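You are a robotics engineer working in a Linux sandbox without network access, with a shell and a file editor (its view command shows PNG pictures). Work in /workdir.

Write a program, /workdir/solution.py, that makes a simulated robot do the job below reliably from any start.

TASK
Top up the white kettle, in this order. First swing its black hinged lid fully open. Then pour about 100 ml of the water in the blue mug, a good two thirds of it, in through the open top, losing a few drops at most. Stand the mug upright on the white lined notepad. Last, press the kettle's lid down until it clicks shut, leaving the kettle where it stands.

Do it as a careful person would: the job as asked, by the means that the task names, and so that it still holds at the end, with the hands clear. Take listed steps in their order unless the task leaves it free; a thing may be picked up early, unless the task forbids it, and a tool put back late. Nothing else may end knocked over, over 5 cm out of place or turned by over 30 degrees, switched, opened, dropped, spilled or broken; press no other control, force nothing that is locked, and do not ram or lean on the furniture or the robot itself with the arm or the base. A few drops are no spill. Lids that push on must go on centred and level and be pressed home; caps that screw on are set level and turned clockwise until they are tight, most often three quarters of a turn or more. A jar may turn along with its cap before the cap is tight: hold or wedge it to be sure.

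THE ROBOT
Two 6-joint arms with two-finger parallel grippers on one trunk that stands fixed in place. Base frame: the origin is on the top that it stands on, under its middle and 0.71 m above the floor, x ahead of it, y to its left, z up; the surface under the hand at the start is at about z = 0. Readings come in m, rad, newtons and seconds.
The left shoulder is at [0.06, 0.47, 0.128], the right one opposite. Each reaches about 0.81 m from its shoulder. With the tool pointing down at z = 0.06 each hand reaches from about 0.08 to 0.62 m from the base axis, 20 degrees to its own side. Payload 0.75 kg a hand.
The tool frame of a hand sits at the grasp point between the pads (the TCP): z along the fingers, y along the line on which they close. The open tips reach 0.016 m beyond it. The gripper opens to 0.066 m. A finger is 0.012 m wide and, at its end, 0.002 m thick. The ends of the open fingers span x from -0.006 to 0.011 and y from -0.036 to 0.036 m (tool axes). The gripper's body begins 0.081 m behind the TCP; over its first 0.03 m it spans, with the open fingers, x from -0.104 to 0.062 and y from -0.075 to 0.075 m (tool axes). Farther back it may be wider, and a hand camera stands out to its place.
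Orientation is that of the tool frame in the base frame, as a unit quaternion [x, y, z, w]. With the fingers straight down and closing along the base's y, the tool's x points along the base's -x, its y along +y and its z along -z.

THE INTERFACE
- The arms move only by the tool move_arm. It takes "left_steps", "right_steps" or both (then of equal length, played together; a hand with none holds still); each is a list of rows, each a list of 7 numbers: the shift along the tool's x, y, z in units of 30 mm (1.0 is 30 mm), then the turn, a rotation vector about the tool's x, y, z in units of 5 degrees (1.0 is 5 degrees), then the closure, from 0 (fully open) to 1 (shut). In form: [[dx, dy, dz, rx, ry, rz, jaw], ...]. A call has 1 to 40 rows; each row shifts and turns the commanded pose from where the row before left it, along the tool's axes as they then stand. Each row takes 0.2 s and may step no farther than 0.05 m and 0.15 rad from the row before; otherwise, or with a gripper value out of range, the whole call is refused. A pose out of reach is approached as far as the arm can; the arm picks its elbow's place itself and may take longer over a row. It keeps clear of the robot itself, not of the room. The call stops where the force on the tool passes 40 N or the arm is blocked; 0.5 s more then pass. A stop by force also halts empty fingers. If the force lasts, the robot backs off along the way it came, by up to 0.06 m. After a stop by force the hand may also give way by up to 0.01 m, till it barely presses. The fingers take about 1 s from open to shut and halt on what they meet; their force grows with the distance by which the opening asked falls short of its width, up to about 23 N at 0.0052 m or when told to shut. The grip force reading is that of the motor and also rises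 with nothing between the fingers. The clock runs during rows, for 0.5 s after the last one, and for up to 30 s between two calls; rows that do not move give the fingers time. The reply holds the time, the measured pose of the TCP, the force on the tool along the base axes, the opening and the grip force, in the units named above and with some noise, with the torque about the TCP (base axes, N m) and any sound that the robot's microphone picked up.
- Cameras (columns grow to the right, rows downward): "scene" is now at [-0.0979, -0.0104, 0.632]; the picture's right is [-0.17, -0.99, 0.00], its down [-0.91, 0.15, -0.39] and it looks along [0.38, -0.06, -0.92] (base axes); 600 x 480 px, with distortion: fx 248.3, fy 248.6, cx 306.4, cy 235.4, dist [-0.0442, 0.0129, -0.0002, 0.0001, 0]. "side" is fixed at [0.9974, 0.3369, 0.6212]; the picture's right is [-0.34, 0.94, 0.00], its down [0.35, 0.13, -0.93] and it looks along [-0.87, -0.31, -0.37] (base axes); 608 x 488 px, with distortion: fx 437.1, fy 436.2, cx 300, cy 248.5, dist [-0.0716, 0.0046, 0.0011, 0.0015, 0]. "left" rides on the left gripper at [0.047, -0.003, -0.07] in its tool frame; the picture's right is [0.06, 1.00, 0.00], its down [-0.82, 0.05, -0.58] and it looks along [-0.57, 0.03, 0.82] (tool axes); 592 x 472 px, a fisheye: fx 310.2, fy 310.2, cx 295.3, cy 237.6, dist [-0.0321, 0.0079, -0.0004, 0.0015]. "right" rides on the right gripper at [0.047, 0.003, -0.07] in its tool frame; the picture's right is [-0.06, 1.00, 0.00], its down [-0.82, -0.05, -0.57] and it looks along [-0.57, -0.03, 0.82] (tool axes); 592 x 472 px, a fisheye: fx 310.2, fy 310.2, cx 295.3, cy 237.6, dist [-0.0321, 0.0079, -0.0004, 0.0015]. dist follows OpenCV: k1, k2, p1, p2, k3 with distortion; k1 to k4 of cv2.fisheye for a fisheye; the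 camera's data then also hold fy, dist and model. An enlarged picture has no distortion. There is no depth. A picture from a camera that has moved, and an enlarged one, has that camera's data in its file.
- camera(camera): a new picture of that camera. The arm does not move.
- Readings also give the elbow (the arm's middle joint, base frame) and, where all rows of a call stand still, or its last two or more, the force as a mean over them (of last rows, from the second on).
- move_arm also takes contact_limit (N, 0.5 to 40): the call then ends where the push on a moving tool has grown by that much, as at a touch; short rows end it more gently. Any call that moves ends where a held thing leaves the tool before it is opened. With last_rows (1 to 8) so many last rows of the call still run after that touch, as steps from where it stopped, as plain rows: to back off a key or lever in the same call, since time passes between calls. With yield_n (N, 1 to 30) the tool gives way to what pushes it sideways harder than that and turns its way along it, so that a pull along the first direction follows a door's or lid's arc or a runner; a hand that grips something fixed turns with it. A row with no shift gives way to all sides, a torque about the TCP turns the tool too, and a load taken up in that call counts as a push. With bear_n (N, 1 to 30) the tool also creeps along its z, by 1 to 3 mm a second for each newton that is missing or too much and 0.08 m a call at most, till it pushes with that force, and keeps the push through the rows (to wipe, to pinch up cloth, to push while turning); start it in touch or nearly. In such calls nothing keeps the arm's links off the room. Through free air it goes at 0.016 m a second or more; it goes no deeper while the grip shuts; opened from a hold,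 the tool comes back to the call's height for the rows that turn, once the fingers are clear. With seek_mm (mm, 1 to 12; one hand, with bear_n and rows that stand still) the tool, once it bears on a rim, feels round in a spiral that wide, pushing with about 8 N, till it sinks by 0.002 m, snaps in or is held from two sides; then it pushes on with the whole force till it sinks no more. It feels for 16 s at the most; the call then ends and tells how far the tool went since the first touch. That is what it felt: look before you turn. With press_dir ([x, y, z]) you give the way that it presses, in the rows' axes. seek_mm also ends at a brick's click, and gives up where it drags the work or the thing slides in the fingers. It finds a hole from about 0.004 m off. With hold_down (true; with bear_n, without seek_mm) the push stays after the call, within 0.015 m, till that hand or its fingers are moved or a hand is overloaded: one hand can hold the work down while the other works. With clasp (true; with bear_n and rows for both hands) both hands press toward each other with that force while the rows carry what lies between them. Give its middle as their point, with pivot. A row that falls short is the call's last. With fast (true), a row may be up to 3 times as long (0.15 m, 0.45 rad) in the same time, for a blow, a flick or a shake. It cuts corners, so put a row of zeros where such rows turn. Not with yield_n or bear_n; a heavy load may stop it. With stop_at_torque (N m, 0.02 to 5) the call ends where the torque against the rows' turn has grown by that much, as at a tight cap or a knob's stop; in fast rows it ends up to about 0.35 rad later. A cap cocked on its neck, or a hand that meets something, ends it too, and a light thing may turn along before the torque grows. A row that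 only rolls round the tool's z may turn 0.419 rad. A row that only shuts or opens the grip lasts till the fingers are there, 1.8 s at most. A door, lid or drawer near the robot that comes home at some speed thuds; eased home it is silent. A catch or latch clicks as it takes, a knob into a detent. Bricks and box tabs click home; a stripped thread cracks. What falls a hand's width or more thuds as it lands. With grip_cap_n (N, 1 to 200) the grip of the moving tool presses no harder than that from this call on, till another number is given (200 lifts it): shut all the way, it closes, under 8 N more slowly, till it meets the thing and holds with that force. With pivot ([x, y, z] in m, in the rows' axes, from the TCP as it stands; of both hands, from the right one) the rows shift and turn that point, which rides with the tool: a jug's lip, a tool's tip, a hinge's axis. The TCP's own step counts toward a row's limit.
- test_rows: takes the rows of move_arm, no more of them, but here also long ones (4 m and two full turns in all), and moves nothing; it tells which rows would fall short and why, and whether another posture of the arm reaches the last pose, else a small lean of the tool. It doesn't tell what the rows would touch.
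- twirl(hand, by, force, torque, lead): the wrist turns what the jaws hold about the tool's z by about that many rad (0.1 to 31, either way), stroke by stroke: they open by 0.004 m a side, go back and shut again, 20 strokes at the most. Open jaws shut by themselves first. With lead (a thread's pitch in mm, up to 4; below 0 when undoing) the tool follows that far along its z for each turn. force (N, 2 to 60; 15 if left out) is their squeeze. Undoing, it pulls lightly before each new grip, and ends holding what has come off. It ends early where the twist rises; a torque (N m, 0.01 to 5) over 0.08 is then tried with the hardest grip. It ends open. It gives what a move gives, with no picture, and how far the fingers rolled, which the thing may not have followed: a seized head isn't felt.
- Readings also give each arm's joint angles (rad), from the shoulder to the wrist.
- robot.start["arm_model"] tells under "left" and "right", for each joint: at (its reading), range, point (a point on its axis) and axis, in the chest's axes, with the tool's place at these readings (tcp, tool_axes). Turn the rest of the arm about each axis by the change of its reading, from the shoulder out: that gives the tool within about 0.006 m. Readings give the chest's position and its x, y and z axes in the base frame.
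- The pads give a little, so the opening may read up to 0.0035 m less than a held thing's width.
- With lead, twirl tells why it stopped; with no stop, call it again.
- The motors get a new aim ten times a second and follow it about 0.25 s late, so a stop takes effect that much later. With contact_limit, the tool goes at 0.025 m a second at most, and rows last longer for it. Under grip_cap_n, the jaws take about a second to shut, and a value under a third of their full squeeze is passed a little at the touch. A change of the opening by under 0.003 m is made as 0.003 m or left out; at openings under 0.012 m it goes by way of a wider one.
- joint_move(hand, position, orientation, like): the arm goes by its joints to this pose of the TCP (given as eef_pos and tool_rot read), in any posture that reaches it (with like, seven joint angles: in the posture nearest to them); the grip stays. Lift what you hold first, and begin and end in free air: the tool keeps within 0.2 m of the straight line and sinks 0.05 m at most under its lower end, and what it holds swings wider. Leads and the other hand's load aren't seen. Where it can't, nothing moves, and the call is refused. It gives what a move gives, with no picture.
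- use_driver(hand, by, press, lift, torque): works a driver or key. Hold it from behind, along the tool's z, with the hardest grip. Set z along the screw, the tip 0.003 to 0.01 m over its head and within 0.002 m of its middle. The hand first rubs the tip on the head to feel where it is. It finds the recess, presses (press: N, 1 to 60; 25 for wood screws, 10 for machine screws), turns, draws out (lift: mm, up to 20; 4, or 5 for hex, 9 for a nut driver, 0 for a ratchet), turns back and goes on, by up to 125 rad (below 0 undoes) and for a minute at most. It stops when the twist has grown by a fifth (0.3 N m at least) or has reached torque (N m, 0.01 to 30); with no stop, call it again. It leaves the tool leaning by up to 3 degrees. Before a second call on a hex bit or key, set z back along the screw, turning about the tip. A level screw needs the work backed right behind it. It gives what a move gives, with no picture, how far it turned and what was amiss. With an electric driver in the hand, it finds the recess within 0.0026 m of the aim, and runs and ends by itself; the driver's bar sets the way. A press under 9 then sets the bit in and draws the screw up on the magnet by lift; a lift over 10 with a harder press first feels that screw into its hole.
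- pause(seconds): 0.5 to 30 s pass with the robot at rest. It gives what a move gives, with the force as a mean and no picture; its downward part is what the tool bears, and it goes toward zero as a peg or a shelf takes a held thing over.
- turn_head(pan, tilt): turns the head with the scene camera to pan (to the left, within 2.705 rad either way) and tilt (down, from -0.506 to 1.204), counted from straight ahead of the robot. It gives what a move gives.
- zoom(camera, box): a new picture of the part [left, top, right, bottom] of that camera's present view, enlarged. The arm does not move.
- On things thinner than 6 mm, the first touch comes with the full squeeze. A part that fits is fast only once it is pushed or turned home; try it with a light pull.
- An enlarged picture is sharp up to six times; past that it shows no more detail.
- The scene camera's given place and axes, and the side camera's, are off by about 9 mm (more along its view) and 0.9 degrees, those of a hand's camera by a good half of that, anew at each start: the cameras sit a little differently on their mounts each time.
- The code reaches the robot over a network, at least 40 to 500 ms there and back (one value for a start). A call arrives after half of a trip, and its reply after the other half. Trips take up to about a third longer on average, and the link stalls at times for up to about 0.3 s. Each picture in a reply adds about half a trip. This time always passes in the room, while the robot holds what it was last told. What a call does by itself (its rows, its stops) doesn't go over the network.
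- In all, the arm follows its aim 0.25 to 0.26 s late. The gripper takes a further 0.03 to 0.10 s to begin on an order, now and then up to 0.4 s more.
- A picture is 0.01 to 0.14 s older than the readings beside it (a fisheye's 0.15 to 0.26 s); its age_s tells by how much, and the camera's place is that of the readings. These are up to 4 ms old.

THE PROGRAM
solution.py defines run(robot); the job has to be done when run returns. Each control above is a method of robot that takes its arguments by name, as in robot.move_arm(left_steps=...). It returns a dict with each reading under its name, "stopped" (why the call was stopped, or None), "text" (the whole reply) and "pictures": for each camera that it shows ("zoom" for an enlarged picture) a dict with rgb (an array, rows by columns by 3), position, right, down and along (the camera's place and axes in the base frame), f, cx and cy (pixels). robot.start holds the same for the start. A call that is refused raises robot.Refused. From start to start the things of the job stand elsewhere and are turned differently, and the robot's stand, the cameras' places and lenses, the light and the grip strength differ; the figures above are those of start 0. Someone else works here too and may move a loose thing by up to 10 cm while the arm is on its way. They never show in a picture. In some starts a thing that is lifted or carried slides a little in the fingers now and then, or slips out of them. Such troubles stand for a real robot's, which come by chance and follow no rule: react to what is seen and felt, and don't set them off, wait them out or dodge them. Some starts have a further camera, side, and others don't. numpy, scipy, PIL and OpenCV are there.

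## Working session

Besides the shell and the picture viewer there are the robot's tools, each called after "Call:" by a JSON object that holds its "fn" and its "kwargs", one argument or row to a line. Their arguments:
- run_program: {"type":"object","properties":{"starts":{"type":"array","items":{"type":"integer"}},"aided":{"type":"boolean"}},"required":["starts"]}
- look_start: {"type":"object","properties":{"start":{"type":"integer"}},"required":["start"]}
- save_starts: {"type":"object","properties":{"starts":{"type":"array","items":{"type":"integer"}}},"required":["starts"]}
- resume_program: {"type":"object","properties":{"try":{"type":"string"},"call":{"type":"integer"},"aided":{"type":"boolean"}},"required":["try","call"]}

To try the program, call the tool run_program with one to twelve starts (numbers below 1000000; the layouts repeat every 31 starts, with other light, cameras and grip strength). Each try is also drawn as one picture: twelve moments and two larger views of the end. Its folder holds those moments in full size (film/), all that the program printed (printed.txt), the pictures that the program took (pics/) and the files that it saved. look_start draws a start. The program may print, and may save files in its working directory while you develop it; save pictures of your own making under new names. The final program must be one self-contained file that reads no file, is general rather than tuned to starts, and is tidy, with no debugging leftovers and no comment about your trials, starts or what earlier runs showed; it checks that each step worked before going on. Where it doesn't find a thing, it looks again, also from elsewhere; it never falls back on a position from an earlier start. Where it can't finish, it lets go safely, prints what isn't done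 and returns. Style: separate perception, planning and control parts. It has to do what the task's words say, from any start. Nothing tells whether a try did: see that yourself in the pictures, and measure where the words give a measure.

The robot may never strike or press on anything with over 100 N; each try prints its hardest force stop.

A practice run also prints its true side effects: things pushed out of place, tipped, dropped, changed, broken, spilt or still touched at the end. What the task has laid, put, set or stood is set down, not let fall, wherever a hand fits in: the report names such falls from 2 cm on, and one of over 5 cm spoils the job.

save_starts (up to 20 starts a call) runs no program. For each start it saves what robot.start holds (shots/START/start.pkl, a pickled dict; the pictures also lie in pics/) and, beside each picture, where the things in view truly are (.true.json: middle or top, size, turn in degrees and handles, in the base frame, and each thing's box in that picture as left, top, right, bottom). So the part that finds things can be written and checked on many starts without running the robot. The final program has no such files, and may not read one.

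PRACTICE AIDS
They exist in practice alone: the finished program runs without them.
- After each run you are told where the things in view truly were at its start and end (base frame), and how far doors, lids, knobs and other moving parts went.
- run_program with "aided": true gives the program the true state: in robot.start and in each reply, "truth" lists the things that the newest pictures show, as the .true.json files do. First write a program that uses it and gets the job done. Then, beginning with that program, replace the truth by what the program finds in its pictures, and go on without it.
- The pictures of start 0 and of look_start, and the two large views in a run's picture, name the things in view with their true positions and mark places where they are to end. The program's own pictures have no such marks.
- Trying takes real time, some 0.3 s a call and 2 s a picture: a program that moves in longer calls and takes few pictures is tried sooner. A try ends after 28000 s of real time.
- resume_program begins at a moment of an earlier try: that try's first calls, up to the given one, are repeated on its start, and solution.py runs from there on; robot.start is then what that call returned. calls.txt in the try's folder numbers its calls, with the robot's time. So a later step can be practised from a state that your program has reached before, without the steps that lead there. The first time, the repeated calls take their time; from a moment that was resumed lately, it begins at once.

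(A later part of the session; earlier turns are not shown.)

```bash
cd /workdir && cat src/h_job.py | head -300
```

```text
# =====================================================================================
# The job
# =====================================================================================

WANTED, SHARE = 100.0, 0.72  # the ml to pour, and about what share of the mug's water that is
EMPTY = 0.0015  # fingers that shut closer than this hold nothing
POURING, DECISIVE = (0.02, 2.4 * DEG), (0.03, 7 * DEG)
CLINGING_TILT = 66 * DEG  # at less than this, a thin flow runs down the mug's outer wall
LAGGING_TILT = 4 * DEG  # the flow dies down a little before the water is level with the lip
WORK_AREA = spots_round(np.array([0.25, -0.08, 0]), 0.52)
HEAD_AIMS = [(-0.3, 1.12), (-0.8, 1.2), (0.3, 1.0)]


class Job:
    def __init__(self, robot):
        self.mishaps = (Hitch, robot.Refused, np.linalg.LinAlgError)
        self.survey = Survey(robot.start)
        self.eyes = Eyes(robot, self.survey)
        self.arms = {hand: Arm(robot, self.survey, hand) for hand in HANDS}
        self.table = Table()
        self.missed = {"kettle", "mug", "pad"}  # the things that have to be sought
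        self.vantages = {hand: [] for hand in HANDS}
        self.ways_out = {}  # for each hand that is close to something, the pose to back out to
        self.awkward = []  # stands that the mug was to be taken to, in vain
        self.water_at_first = self.water = WANTED / SHARE
        self.poured_from = False
        self.grips = PLUMB_GRIPS  # those to choose from
        self.grip_taken = self.tipped_to = None
        for hand in HANDS:
            self.survey.observe_fingers(self.survey.view(hand, robot.start["pictures"][hand]))

    # ----- keeping track of things -----

    def room(self, hand, other_at_rest=False):
        survey, other = self.survey, self.arms[HANDS[hand == "left"]]
        known = {name: survey.place(name) for name in survey.anchors}
        rods = rods_of(other.shoulder, REST if other_at_rest else other.joints)
        room = Room(known.get("kettle"), survey.lid, known.get("mug"), rods)
        return room.but(mug=None, table=self.table) if survey.holder == hand else room

    def map_table(self):
        survey, view = self.survey, self.eyes.look("scene")
        survey.mask(view, "table")
        self.table.learn(view, None if survey.holder else survey.place("mug"), survey.place("pad"))

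    def seek(self, view, name):
        """Seeks a thing in a picture: near where it was, and then anywhere."""
        survey, areas = self.survey, [WORK_AREA]
        if name in survey.anchors:
            areas.insert(0, spots_round(survey.place(name)[:3, 3], 0.14))
        lids = [survey.lid, LID_OPEN * (survey.lid < 0.5)] if name == "kettle" else [survey.lid]
        return any(survey.find(view, name, spots, lids) for spots in areas)

    def locate(self, name):
        """Finds a thing anew with the scene camera, or else from other head poses and with the hands."""
        if any(self.seek(self.eyes.aim_head(*aim), name) for aim in HEAD_AIMS):
            self.survey.observe(self.eyes.close_up(name), name)
            return
        self.eyes.aim_head(*HEAD_AIMS[0])
        for arm in self.arms.values():
            target, room = np.array([0.25, 0, 0.2]) + 0.3 * arm.shoulder * Y, self.room(arm.hand).but(floor=0.31)
            overlook = vantage(arm.shoulder, self.survey.mount(arm.hand), target, REST, room)
            if overlook is not None and not arm.holds_mug:
                self.use(arm).travel(overlook, self.room(arm.hand))
                if self.seek(self.eyes.look(arm.hand), name):
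                    return
        raise Lost(f"the {name} is not to be seen")

    def note_loss(self):
        """Tells whether the fingers that held the mug have shut on nothing. A low hand must then rise from it."""
        survey, arm = self.survey, self.arms.get(self.survey.holder)
        if arm is None or survey.gap[arm.hand] > EMPTY:
            return False
        survey.leave_mug(0.0)
        self.missed.add("mug")
        if arm.tool[2, 3] < KETTLE_HEIGHT:
            self.ways_out[arm.hand] = [pose(STAND_OFF * Z) @ arm.tool]
        return True

    def take_stock(self):
        """Gets the hands out of the way and makes sure of where everything is."""
        survey = self.survey
        self.note_loss()
        for arm in self.arms.values():
            self.back_out(arm)
        for name in ("kettle", "mug", "pad"):
            if name not in survey.anchors:
                self.locate(name)
            elif name != "mug" or not survey.holder:
                view = self.eyes.close_up(name)
                doubted = name in self.missed or survey.in_sight(view, name)
                if not survey.observe(view, name) and doubted and not self.seek(self.eyes.look("scene"), name):
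                    self.clear_away()
                    self.locate(name)
            self.missed.discard(name)
        self.map_table()

    def confirm(self, name, *cameras):
        """Makes sure that a thing, unless it is hidden, is where it is supposed to be. Returns the last picture."""
        survey, in_sight = self.survey, False
        for camera in cameras:
            view = self.eyes.close_up(name) if camera == "scene" else self.eyes.look(camera)
            if survey.observe(view, name) or survey.observe_loosely(view, name):
                return view
            in_sight |= survey.in_sight(view, name)
        if in_sight:
            self.missed.add(name)
            raise Hitch(f"the {name} is not where it was")
        return view

    def view_from(self, arm, name, posture):
        """Takes a hand's camera to a new vantage of a thing. Tells whether there was one."""
        room, target = self.room(arm.hand), carry(self.survey.place(name), MIDDLE[name])
        joints = vantage(arm.shoulder, self.survey.mount(arm.hand), target, posture, room, self.vantages[arm.hand][-3:])
        if joints is not None:
            arm.gap = OPEN
            arm.travel(joints, room)
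            self.vantages[arm.hand].append(joints)
        return joints is not None

    def study_kettle(self, arm, tools):
        """Looks at the kettle from near these poses of the tool, which also shows up the arm's errors there."""
        for tool in tools:
            if self.view_from(arm, "kettle", joints_for(arm.shoulder, tool)):
                self.confirm("kettle", arm.hand, "scene")

    # ----- coming and going -----

    def back_out(self, arm):
        if arm.hand in self.ways_out:
            if not arm.holds_mug and EMPTY < self.survey.gap[arm.hand] and arm.gap < AJAR:
                arm.set_fingers(AJAR)
            for tool in self.ways_out.pop(arm.hand):
                arm.slide(tool, SLOW)

    def park(self, arm):
        self.back_out(arm)
        if np.abs(arm.joints - REST).max() > 0.15:
            arm.travel(REST, self.room(arm.hand))

    def use(self, arm):
        for other in self.arms.values():
            if other is not arm:
                self.park(other)
        return arm

    def close_in(self, arm, name, grasp):
        """Brings the open fingers to grasp(the thing's pose), looking at it again on the way."""
        survey = self.survey
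        arm.gap = AJAR
        arm.travel(joints_for(arm.shoulder, backed_off(grasp(survey.place(name)))), self.room(arm.hand))
        for way in (0.045, 0.0):
            self.confirm(name, arm.hand, "scene")
            goal = grasp(survey.place(name))
            self.ways_out[arm.hand] = [backed_off(goal)]
            arm.slide(backed_off(goal, way + 0.004), SLOW)
        arm.settle(goal)

    # ----- the lid -----

    def take_knob(self):
        """Picks an arm and a swing, and pinches the lid's knob."""
        def plan(hand):
            return plan_swing(self.arms[hand].shoulder, self.room(hand, other_at_rest=True))

        self.free_hands()
        scores = {hand: plan(hand)[0] + 0.2 * bool(self.vantages[hand]) for hand in HANDS}
        arm = self.use(self.arms[max(scores, key=scores.get)])
        survey, swing = self.survey, plan(arm.hand)[1]
        if np.isfinite(scores[arm.hand]):
            ends = [LID_OPEN - survey.lid, survey.lid][len(self.vantages[arm.hand]) >= 2:]
            self.study_kettle(arm, [backed_off(swing.tool(survey.place("kettle"), angle)) for angle in ends])
        score, swing = plan(arm.hand)
        if not np.isfinite(score):
            raise Hitch("no hand reaches the lid's knob")
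        self.close_in(arm, "kettle", lambda kettle: swing.tool(kettle, survey.lid))
        if not 0.015 < arm.set_fingers(0, force=12) < 0.03:
            raise Hitch("the fingers missed the lid's knob")
        return arm, swing

    def swing_lid(self, arm, swing, angle):
        survey = self.survey
        kettle, first = survey.place("kettle"), survey.lid
        try:
            arm.follow(swing.tool(kettle, np.linspace(first, angle, 15)[1:]), (0.006, 0.05), touching=True)
        finally:
            survey.lid = np.clip(angle, 0, LID_OPEN)
            self.ways_out[arm.hand] = [backed_off(arm.tool)]

    def see_lid(self, *views):
        """Reads the lid's angle from pictures. Tells whether they show it."""
        survey = self.survey
        for view in views:
            survey.mask(view, "kettle")
        angle = lid_angle_seen(views, survey.place("kettle"), survey.lid)
        if angle is not None:
            survey.lid = LID_OPEN if angle > LID_OPEN - 5 * DEG else angle
            survey.clicked &= angle == 0
        return angle is not None

    def check_lid(self):
        self.see_lid(self.confirm("kettle", "scene"))

    def leave_knob(self, arm):
        """Lets go of the knob, and sees how the lid then stands."""
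        self.survey.loosen("kettle", on_table(0.005, 3))
        self.back_out(arm)
        if not self.see_lid(self.confirm("kettle", arm.hand, "scene"), self.eyes.close_up("kettle")):
            self.park(arm)
            self.check_lid()

    def open_lid(self):
        if self.survey.lid < LID_OPEN:
            arm, swing = self.take_knob()
            self.swing_lid(arm, swing, LID_OPEN + 1.5 * DEG)
            self.leave_knob(arm)
        if self.survey.lid < LID_OPEN:
            raise Hitch("the lid is not fully open")

    def shut_lid(self):
        survey = self.survey
        if survey.lid > 0 or not survey.clicked:
            arm, swing = self.take_knob()
            kettle, survey.clicked = survey.place("kettle"), False
            self.swing_lid(arm, swing, 2 * DEG)
            survey.lid = 0.0
            for depth in np.linspace(0.001, 0.016, 7):
                if not survey.clicked:
                    arm.follow(pose(-depth * Z) @ swing.tool(kettle, 0.0), CREEPING, touching=True)
            self.leave_knob(arm)
        if survey.lid > 0 or not survey.clicked:
            raise Hitch("the lid has not clicked shut")

    # ----- the mug -----

    def check_grip(self, arm):
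        """Sees how the mug sits in the fingers now, and returns the picture."""
        if self.note_loss():
            raise Hitch("the mug has left the fingers")
        view = self.eyes.look(arm.hand)
        for extent in (1, 2, 4, 5):
            self.survey.allow_slip(extent)
            if self.survey.observe(view, "mug"):
                return view
        raise Hitch("the mug is not to be made out in the fingers")

    def check_hold(self, arm):
        """Sets the mug down, to be taken afresh, if it has slid far in the fingers."""
        self.check_grip(arm)
        if not holds_well(self.survey.grip(), self.grip_taken):
            self.free_hands()
            raise Hitch("the mug has slid too far in the fingers")

    def take_mug(self, arm, rate):
        """Takes hold of the mug by the grip that is best to take and that rate() likes best for what follows."""
        survey = self.survey

        def best_grip():
            score = standing_merit(arm.shoulder, survey.place("mug"), self.grips, self.room(arm.hand)) + rate()
            score -= 0.03 * np.abs(joints_for(arm.shoulder, survey.place("mug") @ self.grips)[:, 5])
            if not np.isfinite(score.max()):
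                raise Hitch(f"the {arm.hand} hand has no good grip on the mug")
            return self.grips[np.argmax(score)]

        self.map_table()
        if self.view_from(arm, "mug", joints_for(arm.shoulder, survey.place("mug") @ backed_off(best_grip(), 0.15))):
            if not survey.find(self.eyes.look(arm.hand), "mug", spots_round(survey.place("mug")[:3, 3], 0.035)):
                self.confirm("mug", "scene")
        self.grip_taken = best_grip()
        self.close_in(arm, "mug", lambda mug: mug @ self.grip_taken)
        if not EMPTY < arm.set_fingers(0) < 0.012:
            raise Hitch("the fingers missed the mug's wall")
        stand = survey.place("mug")
        survey.take_mug(arm.hand)
        self.check_grip(arm)
        self.ways_out[arm.hand] = [hover(stand, self.table) @ survey.grip()]

    def carry_mug(self, arm, joints):
        """Takes the held mug to a posture. The route is planned before any lift, to keep its time in the air short."""
        lift = self.ways_out.get(arm.hand)
        route = arm.route(joints_for(arm.shoulder, lift[-1]) if lift else arm.joints, joints, self.room(arm.hand))
        if lift:
            self.back_out(arm)
            self.check_hold(arm)
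        arm.move(route, CARRYING)

    def bring_over(self, arm, stand):
        self.awkward.append(stand)
        self.carry_mug(arm, joints_for(arm.shoulder, hover(stand, self.table) @ self.survey.grip()))
        self.awkward.pop()

    def stand_merit(self, arm, mugs):
        """Rates poses for setting down the held mug."""
        grip = self.survey.grip()
        turn = np.abs(joints_for(arm.shoulder, mugs @ grip)[:, 5] - arm.joints[5])
        roomy = np.minimum(elbow_room(mugs, self.table), 0.02)
        score = standing_merit(arm.shoulder, mugs, grip, self.room(arm.hand)) - 0.05 * turn + 30 * roomy
        for stand in self.awkward:
            apart, turned = distance(stand, mugs)
            score -= (apart < 0.05) & (turned < 50 * DEG)
```

```bash
cd /workdir && cat src/h_job.py | tail -n +301
```

```text
        return score

    def set_down(self, arm, stand, check=None):
        """Stands the held mug at stand(), which check() may correct on the way, and lets go."""
        survey = self.survey
        self.bring_over(arm, stand())
        self.check_grip(arm)
        if check:
            check()
        goal = stand() @ survey.grip()
        self.ways_out[arm.hand] = [hover(stand(), self.table) @ survey.grip()]
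        arm.slide(pose(0.02 * Z) @ goal, SLOW)
        arm.slide(pose(0.008 * Z) @ goal, CREEPING)
        for height in np.arange(0.003, -0.02, -0.003):
            arm.follow(pose(height * Z) @ goal, CREEPING, touching=True)
            if arm.tool[2, 3] - goal[2, 3] - height > 0.0035:
                break
        else:
            raise Hitch("the mug has found nothing to stand on")
        self.check_grip(arm)
        if tilt_of(survey.place("mug")) > 5 * DEG:
            arm.slide(standing(survey.place("mug"), stand()[2, 3]) @ survey.grip(), CREEPING, touching=True)
        survey.leave_mug(stand()[2, 3])
        self.ways_out[arm.hand] = [backed_off(arm.tool)]
        self.back_out(arm)
        self.confirm("mug", arm.hand, "scene")

    def bare_stands(self, *arms):
        """Poses for the mug on roomy spots of bare table that these arms reach, rather near it than far."""
        room = self.room("left", other_at_rest=True).but(mug=None, floor=None)
        spots = spots_round(np.array([0.25, 0, 0]), 0.35, 0.025)
        reach = np.max([radius_of(spots - arm.shoulder) for arm in arms], 0)
        spots = spots[(reach < 0.58) & (self.table.margin(spots) > 0.045)]
        score = np.minimum(room.gaps(spots + 0.06 * Z), 0.11) + 0.5 * np.minimum(self.table.margin(spots), 0.09)
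        score -= 0.1 * radius_of(spots - self.survey.place("mug")[:3, 3])
        stands = free_stands(spots[np.argsort(-score)[:20]], room, 0.02)
        return stands[elbow_room(stands, self.table) > -0.005]

    def haven(self, arm):
        """Where the held mug is best set down: on the pad once it has been poured from, or else on bare table."""
        table = self.bare_stands(arm), 0.0
        for stands, liking in (table, self.pad_stands())[::-1 if self.poured_from else 1]:
            score = self.stand_merit(arm, stands) + liking
            if np.isfinite(score).any():
                return stands[np.argmax(score)]
        raise Hitch("there is no spot to stand the mug on")

    def free_hands(self):
        """Sets down a mug that is still held."""
        self.note_loss()
        arm = self.arms.get(self.survey.holder)
        if arm:
            self.back_out(arm)
            stand = self.haven(arm)
            self.set_down(arm, lambda: stand)

    def pass_mug(self, giver, taker, rate):
        """One arm stands the mug where the other has a grip on it that rate() likes."""
        if not giver.holds_mug:
            self.park(taker)
            self.take_mug(giver, lambda: 0.0)
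        stands, room = self.bare_stands(giver, taker), self.room(taker.hand, other_at_rest=True)
        score = (standing_merit(taker.shoulder, stands[:, None], self.grips, room) + rate()).max(1, initial=-np.inf)
        score += self.stand_merit(giver, stands)
        if not np.isfinite(score).any():
            raise Hitch("there is no spot for the mug that both hands reach")
        self.set_down(giver, lambda: stands[np.argmax(score)])

    def fetch_mug(self, rate_for, prepare):
        """Gets the mug into the hand that can best use it, by rate_for(arm), and returns that arm."""
        survey = self.survey
        for self.grips in (PLUMB_GRIPS, np.r_[PLUMB_GRIPS, LEANING_GRIPS]):
            rates = {hand: rate_for(arm) for hand, arm in self.arms.items()}
            if np.isfinite(list(rates.values())).any():
                break
        else:
            raise Hitch("neither arm reaches there with the mug")

        def without_passing(hand):
            shoulder, room = self.arms[hand].shoulder, self.room(hand, other_at_rest=True)
            return (standing_merit(shoulder, survey.place("mug"), self.grips, room) + rates[hand]).max()

        direct = {hand: -np.inf if survey.holder else without_passing(hand) for hand in HANDS}
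        hand = max(HANDS, key=lambda hand: max(direct[hand], rates[hand].max() + 1.5))
        arm = self.arms[hand]
        if not np.isfinite(direct[hand]):
            self.pass_mug(self.arms[survey.holder or HANDS[hand == "left"]], arm, lambda: rates[hand])
        prepare(self.use(arm))
        self.take_mug(arm, lambda: rate_for(arm))
        return arm

    # ----- the pour -----

    def ready_tilt(self):
        """A tilt at which nothing flows yet."""
        return min(tilt_holding(self.water) - 7 * DEG, 50 * DEG)

    def pour_plan(self, arm, grip):
        return plan_pour(arm.shoulder, grip, self.room(arm.hand, other_at_rest=True), self.ready_tilt())

    def gauge(self, arm):
        """The ml in the held mug, which is first brought down if it is high in the air.

        Where no waterline shows that agrees with how far the mug has been tipped, the reckoning so far stands."""
        survey = self.survey
        if survey.place("mug")[2, 3] > HIGH_LIFT + 0.02:
            self.bring_over(arm, self.haven(arm))
        for turn in (0, 20, -40):
            if turn:
                self.back_out(arm)
                mug = survey.place("mug")
                arm.slide(standing(mug, mug[2, 3]) @ spin(Z, turn * DEG) @ survey.grip(), SLOW)
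            water = water_seen(self.check_grip(arm), survey.place("mug"))
            if water is not None and (water < self.water + 14 or not self.poured_from):
                return water
        return self.water

    def tip(self, arm, pour, last_tilt):
        """Tips the mug over the kettle's mouth as far as last_tilt, and back."""
        survey, ready = self.survey, self.ready_tilt()

        def tool(tilt):
            return pour.mug(survey.place("kettle"), tilt) @ survey.grip()

        self.carry_mug(arm, plan_entry(arm.shoulder, tool(ready), self.room(arm.hand), arm.tool_balls()))
        self.see_lid(self.confirm("kettle", "scene", arm.hand))
        if survey.lid < LID_OPEN:
            raise Hitch("the lid is no longer open")
        self.check_hold(arm)
        self.ways_out[arm.hand] = [arm.tool]
        arm.slide(tool(ready), CREEPING)
        arm.settle(tool(ready), within=0.003)
        self.ways_out[arm.hand].insert(0, arm.tool)
        self.poured_from, self.tipped_to = True, None
        tilts = np.linspace(ready, last_tilt, 16)[1:]
        arm.follow(tool(tilts), [DECISIVE if tilt < CLINGING_TILT else POURING for tilt in tilts])
        arm.send(np.zeros((10, 6)))
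        self.check_grip(arm)
        self.tipped_to = tilt_of(survey.place("mug"))
        self.water = min(self.water, water_below(MUG_HEIGHT, self.tipped_to - LAGGING_TILT))
        arm.follow(tool(np.linspace(self.tipped_to, ready, 8)[1:]), SLOW)
        arm.send(np.zeros((4, 6)))
        self.back_out(arm)

    def pour_water(self):
        survey = self.survey

        def study(arm):
            scores, pours = zip(*[self.pour_plan(arm, grip) for grip in self.grips])
            best = np.argmax(scores)
            tilts = np.array([self.ready_tilt(), 70 * DEG])[len(self.vantages[arm.hand]) >= 2:]
            self.study_kettle(arm, pours[best].mug(survey.place("kettle"), tilts) @ self.grips[best])

        self.open_lid()
        arm = self.arms.get(survey.holder)
        if arm is None or not np.isfinite(self.pour_plan(arm, survey.grip())[0]):
            arm = self.fetch_mug(lambda arm: np.array([self.pour_plan(arm, grip)[0] for grip in self.grips]), study)
        for _ in range(4):
            self.water = self.gauge(arm)
            if not self.poured_from:
                self.water_at_first = self.water
            rest = max(self.water_at_first - WANTED, 15.0)
            if self.water < rest + 8:
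                print(f"poured about {self.water_at_first - self.water:.0f} of {self.water_at_first:.0f} ml")
                return
            lag = LAGGING_TILT
            if self.tipped_to is not None:
                lag = np.clip(self.tipped_to - tilt_holding(self.water), 0, 8 * DEG)
            score, pour = self.pour_plan(arm, survey.grip())
            if not np.isfinite(score):
                raise Hitch("the kettle's mouth is out of reach with this grip")
            self.tip(arm, pour, tilt_holding(rest) + lag)
        raise Hitch("too little water has left the mug")

    # ----- the pad -----

    def pad_stands(self):
        spots = carry(self.survey.place("pad"), combinations([-0.03, 0, 0.03], [-0.012, 0, 0.012], [PAD_SIZE[2]]).T)
        stands = free_stands(spots, self.room("right", other_at_rest=True).but(other=None), 0.015)
        return stands, -20 * radius_of(stands[:, :3, 3] - self.survey.place("pad")[:3, 3])

    def mug_on_pad(self):
        foot = carry(inverse(self.survey.place("pad")), self.survey.place("mug")[:3, 3])
        return not self.survey.holder and (np.abs(foot[:2]) < PAD_SIZE[:2] / 2 - 0.036).all()

    def stand_mug(self):
        survey = self.survey
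        self.confirm("pad", "scene")
        if self.mug_on_pad():
            return

        def rate(arm):
            stands, central = self.pad_stands()
            room = self.room(arm.hand, other_at_rest=True)
            return (standing_merit(arm.shoulder, stands, self.grips[:, None], room) + central).max(1, initial=-np.inf)

        arm = self.arms.get(survey.holder)
        if arm is None or not np.isfinite(self.stand_merit(arm, self.pad_stands()[0])).any():
            arm = self.fetch_mug(rate, lambda arm: None)
        stands, central = self.pad_stands()
        on_pad = inverse(survey.place("pad")) @ stands[np.argmax(self.stand_merit(arm, stands) + central)]
        self.set_down(arm, lambda: survey.place("pad") @ on_pad, lambda: self.confirm("pad", "scene", arm.hand))
        self.confirm("pad", arm.hand, "scene")
        if not self.mug_on_pad():
            raise Hitch("the mug does not stand on the pad")

    # ----- the whole -----

    def clear_away(self):
        for arm in self.arms.values():
            self.park(arm)

    def finish(self):
        """Takes the hands away, and makes sure that the work still holds."""
        self.clear_away()
        self.take_stock()
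        self.check_lid()
        self.stand_mug()
        self.shut_lid()
        self.clear_away()

    def let_go(self):
        self.free_hands()
        self.clear_away()


def attempt(job, step, tries=6):
    """Runs a step, taking stock anew after each hitch. Tells whether it got done."""
    hitches = []
    while len(hitches) < tries and sum(isinstance(hitch, Lost) for hitch in hitches) < 2:
        try:
            if hitches:
                job.take_stock()
            step()
            return True
        except job.mishaps as hitch:
            print(f"{step.__name__}: {hitch}")
            hitches.append(hitch)
    return False


def run(robot):
    job = Job(robot)
    steps = [("find the things", job.take_stock), ("open the lid", job.open_lid),
             ("pour the water", job.pour_water), ("stand the mug on the pad", job.stand_mug),
             ("shut the lid", job.shut_lid), ("check the work", job.finish)]
    for number, (_, step) in enumerate(steps):
        if not attempt(job, step):
            attempt(job, job.let_go, tries=2)
            print("Not done: " + ", ".join(name for name, _ in steps[number:]))
            return
    print("Done.")
```

```bash
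cd /workdir && cat src/g_control.py src/d_water.py src/0_head.py
```

```text
# =====================================================================================
# Control: the arms and the cameras
# =====================================================================================

REST = np.array([0, -0.335, 1.587, 0, 1.9, 0])
# Each joint sags with the levers (m) of the hand and of the mug, and trails its aim by a friction that grows with them.
HAND_SAG, MUG_SAG = np.array([[0, 2.63, 1.5, 4.25, 1.22, 0], [0, 1.14, 0.41, 2.93, 2.11, 0]]) * DEG
FRICTION, LOAD_FRICTION = np.array([[0.13, 0.30, 0.31, 0.12, 0.09, 0.17], [0, 1.54, 0.28, 1.43, 1.19, 0]]) * DEG
BRISK, CARRYING, SLOW, CREEPING = (0.03, 0.12), (0.016, 0.07), (0.01, 0.05), (0.004, 0.025)  # m and rad a row


class Hitch(Exception):
    """A step has gone otherwise than planned."""


class Lost(Hitch):
    """A thing has been sought from all sides, in vain."""


class Arm:
    """Moves one arm along paths of its true joint angles, making up for friction and sag."""

    def __init__(self, robot, survey, hand):
        self.robot, self.survey, self.hand = robot, survey, hand
        self.gap = OPEN
        self.take_over()

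    shoulder = property(lambda self: self.survey.shoulder(self.hand))
    read = property(lambda self: self.survey.read[self.hand])
    joints = property(lambda self: self.survey.joints(self.hand))
    tool = property(lambda self: self.survey.tool(self.hand))
    holds_mug = property(lambda self: self.survey.holder == self.hand)

    def take_over(self):
        """Starts afresh from where the arm is; so does the robot after a stop."""
        self.aim = tool_at(SHOULDER[self.hand], self.read - self.slack(self.joints)[0])
        self.push, self.trim, self.arrivals = np.zeros(6), np.zeros(6), 0

    def tool_balls(self):
        return held_balls(self.survey.grip()) if self.holds_mug else finger_balls(self.gap)

    def send(self, rows, **options):
        rows = np.c_[rows, np.full(len(rows), 1 - self.gap / OPEN)]
        for first in range(0, len(rows), 40):
            try:
                reply = self.robot.move_arm(**{self.hand + "_steps": rows[first:first + 40].tolist()}, **options)
            except self.robot.Refused:
                self.take_over()
                raise
            self.survey.take_readings(reply)
            if reply["stopped"]:
                self.take_over()
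                raise Hitch(f"the {self.hand} arm was stopped: {reply['stopped']}")

    def slack(self, joints):
        """By how much each joint sags, and by how much it trails its aim, in these postures."""
        tools = tool_at(self.shoulder, joints[..., None, :] + 1e-4 * np.eye(7, 6))
        heights = carry(tools, [-0.12 * Z, 0.03 * Z])[..., 2]
        hand, mug = np.moveaxis(heights[..., 6:, :] - heights[..., :6, :], -1, 0) / 1e-4
        mug = mug * self.holds_mug
        return HAND_SAG * hand + MUG_SAG * mug, FRICTION + LOAD_FRICTION * np.abs(hand + 0.25 * mug)

    def leads(self, joints):
        """How far the aims must lead the joints along a path. The trim fades as a joint goes on or turns back."""
        sag, friction = self.slack(joints)
        leads = []
        for change, band in zip(np.diff(joints, axis=0, prepend=joints[:1]), friction):
            push = np.clip(self.push + change / (0.1 * DEG), -1, 1)
            self.trim = self.trim * np.exp(-np.abs(change) / (15 * DEG) - 0.4 * np.abs(push - self.push))
            self.push = push
            leads.append(band * push + self.trim)
        return leads - sag

    def move(self, waypoints, pace, touching=False):
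        """Goes through joint waypoints. In free air, it learns from what it misses by."""
        joints = between(np.r_[[self.joints], np.reshape(waypoints, (-1, 6))], 20)
        reads = joints - self.survey.part((self.hand, "joints"))
        aimed = reads + self.leads(joints)
        aims = paced(np.r_[[self.aim], tool_at(SHOULDER[self.hand], aimed)], pace)
        steps = inverse(aims[:-1]) @ aims[1:]
        self.aim = aims[-1]
        self.send(np.r_[np.c_[steps[:, :3, 3] / 0.03, turn_of(steps) / (5 * DEG)], np.zeros((1, 6))])
        miss = wrap(self.read - reads[-1])
        apart, turned = distance(self.tool, tool_at(self.shoulder, joints[-1]))
        if apart > 0.04 or turned > 0.2:
            raise Hitch(f"the {self.hand} arm did not get where it was sent")
        if not touching:
            self.arrivals += 1
            share = max(1 / (self.arrivals + 1), 0.2)
            self.aim = tool_at(SHOULDER[self.hand], aimed[-1] + share * miss)
            self.trim = np.clip(self.trim - (1 - share) * miss * np.abs(self.push), -0.7 * DEG, 0.7 * DEG)

    def follow(self, tools, pace, touching=False):
        """Goes through tool poses that lie close together."""
        joints = np.unwrap(np.r_[[self.joints], joints_for(self.shoulder, np.reshape(tools, (-1, 4, 4)))], axis=0)[1:]
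        if freedom(joints).min() < min(-0.15, freedom(self.joints)):
            raise Hitch(f"the way is out of the {self.hand} arm's reach")
        self.move(joints, pace, touching)

    def slide(self, tool, pace, touching=False):
        """Goes to a tool pose in a straight line."""
        self.follow(nudged(self.tool, np.linspace(0, 1, 7)[1:, None] * difference(self.tool, tool)), pace, touching)

    def settle(self, tool, within=0.002):
        for _ in range(4):
            apart, turned = distance(self.tool, tool)
            if apart < within and turned < 0.5 * DEG:
                return
            self.follow(tool, SLOW)

    def route(self, start, goal, room):
        """Joint waypoints between two postures, round the obstacles."""
        grip = self.survey.grip() if self.holds_mug else None
        route = plan_route(self.shoulder, start, goal, room, self.tool_balls(), grip)
        if route is None:
            raise Hitch(f"the {self.hand} arm has no free route")
        return route[1:]

    def travel(self, joints, room):
        self.move(self.route(self.joints, joints, room), CARRYING if self.holds_mug else BRISK)

    def set_fingers(self, gap, force=200):
        """Opens or shuts the fingers, and returns the gap at which they stop."""
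        self.gap = gap
        self.send(np.zeros((3, 6)), grip_cap_n=force)
        return self.survey.gap[self.hand]


def paced(poses, pace):
    """Poses a row apart along a dense path. Several paces hold for equal shares of its poses."""
    steps, paces = difference(poses[:-1], poses[1:]), np.reshape(pace, (-1, 2))
    paces = paces[np.arange(len(steps)) * len(paces) // len(steps)]
    marks = np.r_[0, np.cumsum((np.linalg.norm(steps.reshape(-1, 2, 3), axis=2) / paces).max(1) + 1e-9)]
    places = np.interp(np.linspace(0, marks[-1], int(marks[-1]) + 2), marks, np.arange(len(poses)))
    legs = np.minimum(places.astype(int), len(steps) - 1)
    return np.array([nudged(poses[leg], (place - leg) * steps[leg]) for leg, place in zip(legs, places)])


class Eyes:
    """Takes pictures and wraps them for the survey."""

    def __init__(self, robot, survey):
        self.robot, self.survey = robot, survey
        self.lens = survey.view("scene", robot.start["pictures"]["scene"])

    def look(self, camera):
        view = self.survey.view(camera, self.robot.camera(camera=camera)["pictures"][camera])
        if camera == "scene":
            self.lens = view
        return view

    def aim_head(self, pan, tilt):
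        self.robot.turn_head(pan=pan, tilt=tilt)
        return self.look("scene")

    def close_up(self, name):
        """An enlarged picture of a thing from the scene camera."""
        self.lens.pose = self.lens.camera(self.survey.state)
        middle = carry(self.survey.place(name), MIDDLE[name] * 0.8)
        half = self.lens.focal[0] * (0.1 if name == "mug" else 0.19) / np.linalg.norm(middle - self.lens.eye) + 15
        centre = np.clip(self.lens.project(middle), half, self.lens.size - 1 - half)
        reply = self.robot.zoom(camera="scene", box=np.r_[centre - half, centre + half].round(1).tolist())
        return self.survey.view("scene", reply["pictures"]["zoom"])


# =====================================================================================
# Perception: the water in the mug, the lid's angle and bare spots on the table
# =====================================================================================

MUG_FLOOR = 0.007


def bore(height):
    """The mug's inner radius."""
    return 0.0328 + 0.022 * height


def water_below(level, tilt=0.0):
    """The ml under a plane that meets the mug's wall at this level on the side that it tilts to."""
    heights = np.linspace(MUG_FLOOR, level, 200)
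    radius = bore(heights)
    chord = np.clip((bore(level) - (level - heights) / np.tan(tilt + 1e-9)) / radius, -1, 1)
    return 1e6 * (level - MUG_FLOOR) * np.mean(radius**2 * (np.arccos(chord) - chord * np.sqrt(1 - chord**2)))


def tilt_holding(ml):
    """The tilt at which the mug holds just this much."""
    tilts = np.linspace(88, 20, 69) * DEG
    return np.interp(ml, [water_below(MUG_HEIGHT, tilt) for tilt in tilts], tilts)


def water_seen(view, mug):
    """The ml in a nearly upright mug, or None. Its inner wall looks bluer under the waterline, and brighter."""
    eye, up = carry(inverse(mug), view.eye), mug[2, :3]
    out = heading(bearing(eye) + np.pi + np.linspace(-1.2, 1.2, 90))
    levels = np.arange(MUG_FLOOR, 0.072, 0.00025)[:, None]
    heights = levels - bore(levels) * (out @ up) / up[2]
    wall = bore(heights)[..., None] * out + heights[..., None] * Z
    pixels = view.project(carry(mug, wall))
    through = wall + (eye - wall) * ((MUG_HEIGHT - heights) / (eye[2] - heights))[..., None]
    shown = view.shows(pixels) & (radius_of(through) < 0.033)
    values, reach = uniform_filter1d([sample(image, pixels) for image in view.channels], 8, axis=1), 6
    changes = np.clip(values[:, : -2 * reach] - values[:, 2 * reach:], -1, 1)
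    both = shown[: -2 * reach] & shown[2 * reach:]
    steps = ((changes[BLUE] - 0.3 * changes[DARK]) * both).sum(1) / (both.sum(1) + 3)
    best = np.argmax(steps)
    if steps[best] < 0.12:
        return None
    weights = np.maximum(steps - 0.6 * steps[best], 0) * (np.abs(np.arange(len(steps)) - best) < 2 * reach)
    return water_below(np.average(levels[reach:-reach, 0], weights=weights))


def lid_angle_seen(views, kettle, supposed):
    """The angle at which the lid stands, 0 if it is down, or None if the pictures do not tell.

    A raised lid's outline is sought only beside the kettle's top and handle, which are black either way."""
    for view in views:
        for hull in kettle_hulls(0.0)[1:]:
            view.hide(carry(kettle, hull))
    angles, agreement, counts = np.arange(60, 88, 2) * DEG, [], []
    for angle in angles:
        shape = kettle_shape(angle, body=False)
        step, shown = np.hstack([steps_across(view, edges_for(view, shape, kettle), kettle, 0.002) for view in views])
        agreement.append(step @ shown / (shown.sum() + 5) * (1 + 0.15 * (abs(angle - supposed) < DEG)))
        counts.append(shown.sum())
    if max(agreement) > 0.45:
        return angles[np.argmax(agreement)]
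    return 0.0 if min(counts[-4:]) >= 12 and max(agreement) < 0.25 else None


class Table:
    """A map of where the table has been seen to be bare."""

    CELL = 0.005
    POINTS = np.arange(-0.12, 0.62, CELL)[:, None, None] * X + np.arange(-0.6, 0.6, CELL)[:, None] * Y

    def __init__(self):
        self.bare = np.zeros(self.POINTS.shape[:2], bool)
        self.margins = np.zeros(self.bare.shape)

    def learn(self, view, mug, pad):
        """Clutter is darker than the top round it, or of another hue. Hidden parts stay as they were known."""
        pixels = view.project(self.POINTS)
        shown, departures = view.shows(pixels), []
        for image in view.channels:
            values = sample(image, pixels)
            values = np.where(shown, values - np.median(values[shown]), 0)
            usual = cv2.medianBlur((128 + 20 * values).clip(0, 255).astype(np.uint8), 51) / 20 - 6.4
            departures.append(values - usual.clip(-1, 1))
        self.bare = np.where(shown, np.abs(departures[BLUE]) + np.maximum(departures[DARK], 0) < 1.3, self.bare)
        self.bare |= (np.abs(carry(inverse(pad), self.POINTS)[..., :2]) < PAD_SIZE[:2] / 2 + 0.015).all(-1)
        for way in ([] if mug is None else [0.04 * Z, (view.eye - self.POINTS) * 0.08 / view.eye[2]]):
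            self.bare |= from_mug(carry(inverse(mug), self.POINTS + way)) < 0.022
        self.margins = self.CELL * distance_transform_edt(np.pad(self.bare, 1))[1:-1, 1:-1]

    def margin(self, points):
        """How far the bare top reaches round the spots under these points."""
        cells = np.rint((points - self.POINTS[0, 0])[..., :2] / self.CELL).astype(int)
        cells = cells.clip(0, np.subtract(self.bare.shape, 1))
        return self.margins[cells[..., 0], cells[..., 1]]


"""Tops up the kettle: opens its lid, pours 100 ml from the mug, stands the mug on the notepad and shuts the lid.

The things are found by fitting their outlines to pictures; the same fits show up the errors of the arms and
cameras. The lid is swung by its knob. The mug is pinched by its wall, and is tipped as far as its measured fill asks.
"""
```

```bash
cd /workdir && python - <<'E'
from PIL import Image
n=['083_left','085_left','089_zoom','090_left','094_zoom','096_scene']
W=Image.new('RGB',(592*3,480*2))
for i,k in enumerate(n):
    im=Image.open(f'runs/039_start187/pics/{k}.png').convert('RGB'); im.thumbnail((592,480)); W.paste(im,(592*(i%3),480*(i//3)))
W.save('view/t.png')
E
```

```text
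(no output)
```

View /workdir/view/t.png

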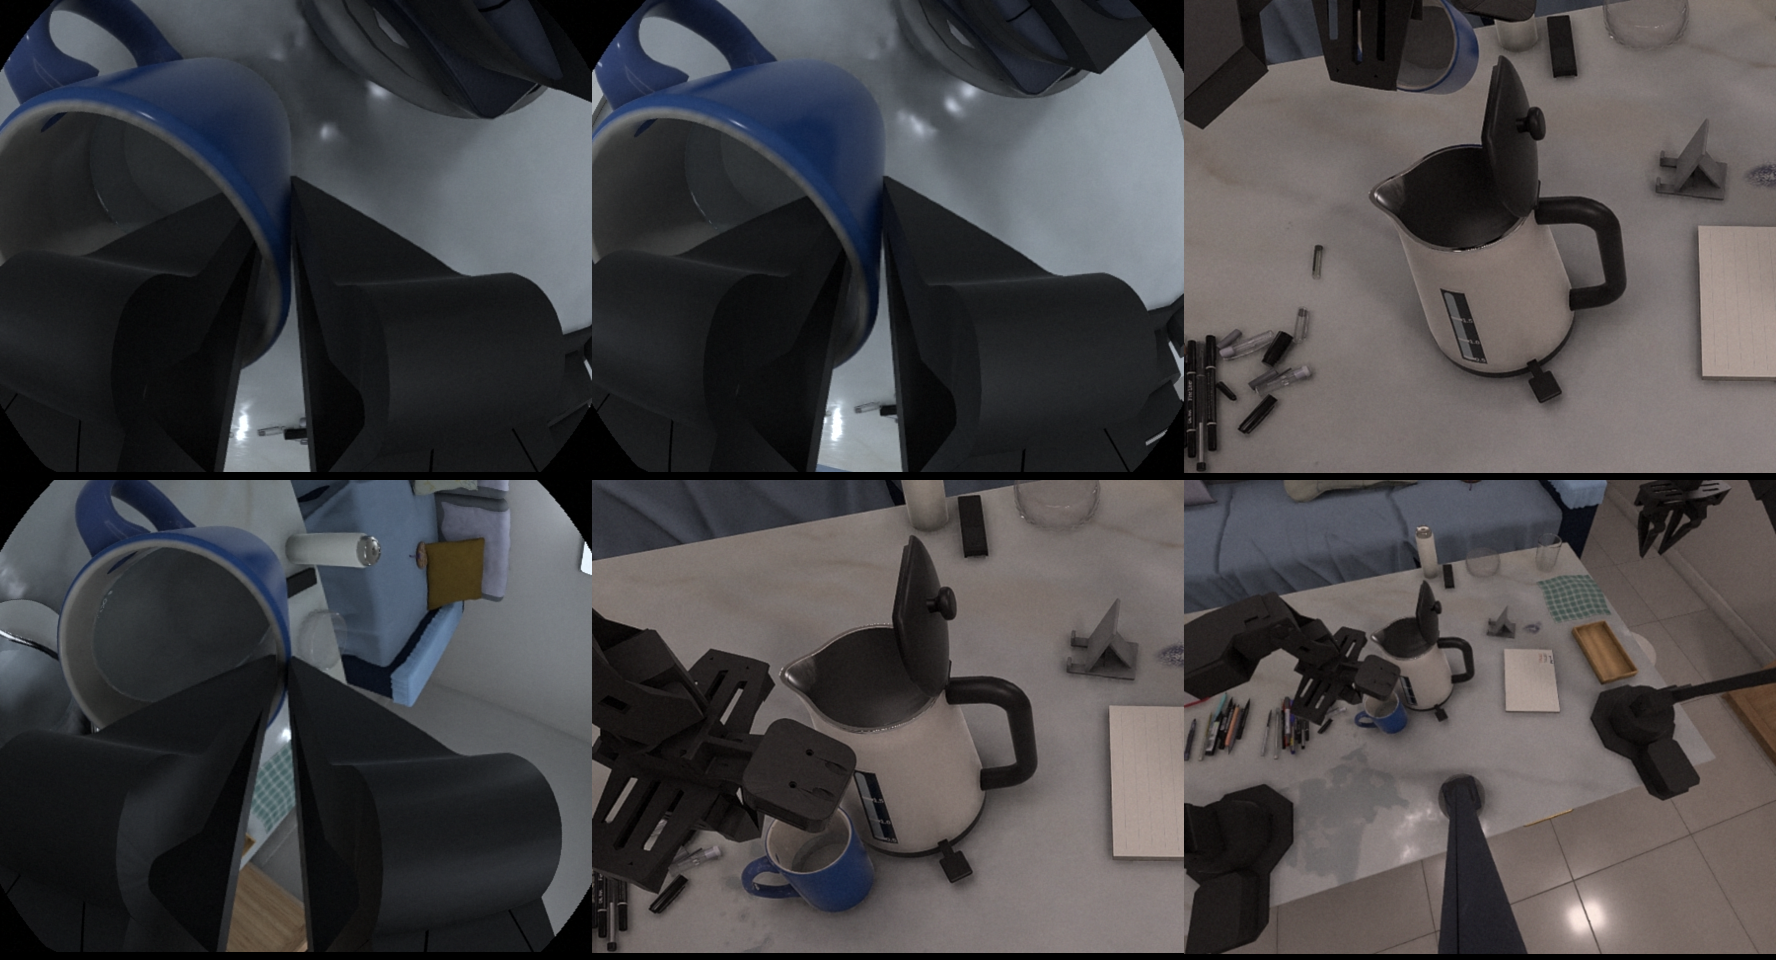

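```bash
cd /workdir && ls runs/039_start187 runs/039_start187/film && head -5 runs/039_start187/calls.txt && cat runs/039_start187/pics/090_left.json | head -50; for f in runs/039_start187/*.txt; do echo == $f; [ $(basename $f) != calls.txt ] && cat $f | cut -c1-600; done
```

```text
runs/039_start187:
calls.txt
film
film.png
pics
printed.txt
solution.py

runs/039_start187/film:
00_0s.png
01_17s.png
02_30s.png
03_55s.png
04_73s.png
05_100s.png
06_120s.png
07_152s.png
08_183s.png
09_238s.png
10_280s.png
11_322s.png
1 1.5 s turn_head
2 1.5 s camera
3 10.4 s zoom
4 11.8 s turn_head
5 11.9 s camera
{"position": [0.3764, 0.0802, 0.371], "right": [0.631, -0.2632, 0.7298], "down": [-0.6963, -0.6068, 0.3833], "along": [0.342, -0.75, -0.5661], "f": 310.2, "cx": 295.3, "cy": 237.6, "fy": 310.2, "dist": [-0.0321, 0.0079, -0.0004, 0.0015], "model": "fisheye", "age_s": 0.179}== runs/039_start187/calls.txt
== runs/039_start187/printed.txt
pour_water: the left arm was stopped: stopped in row 33 (left hand): the held thing left the tool; the commanded pose is now the measured one
poured about 96 of 117 ml
Done.
```

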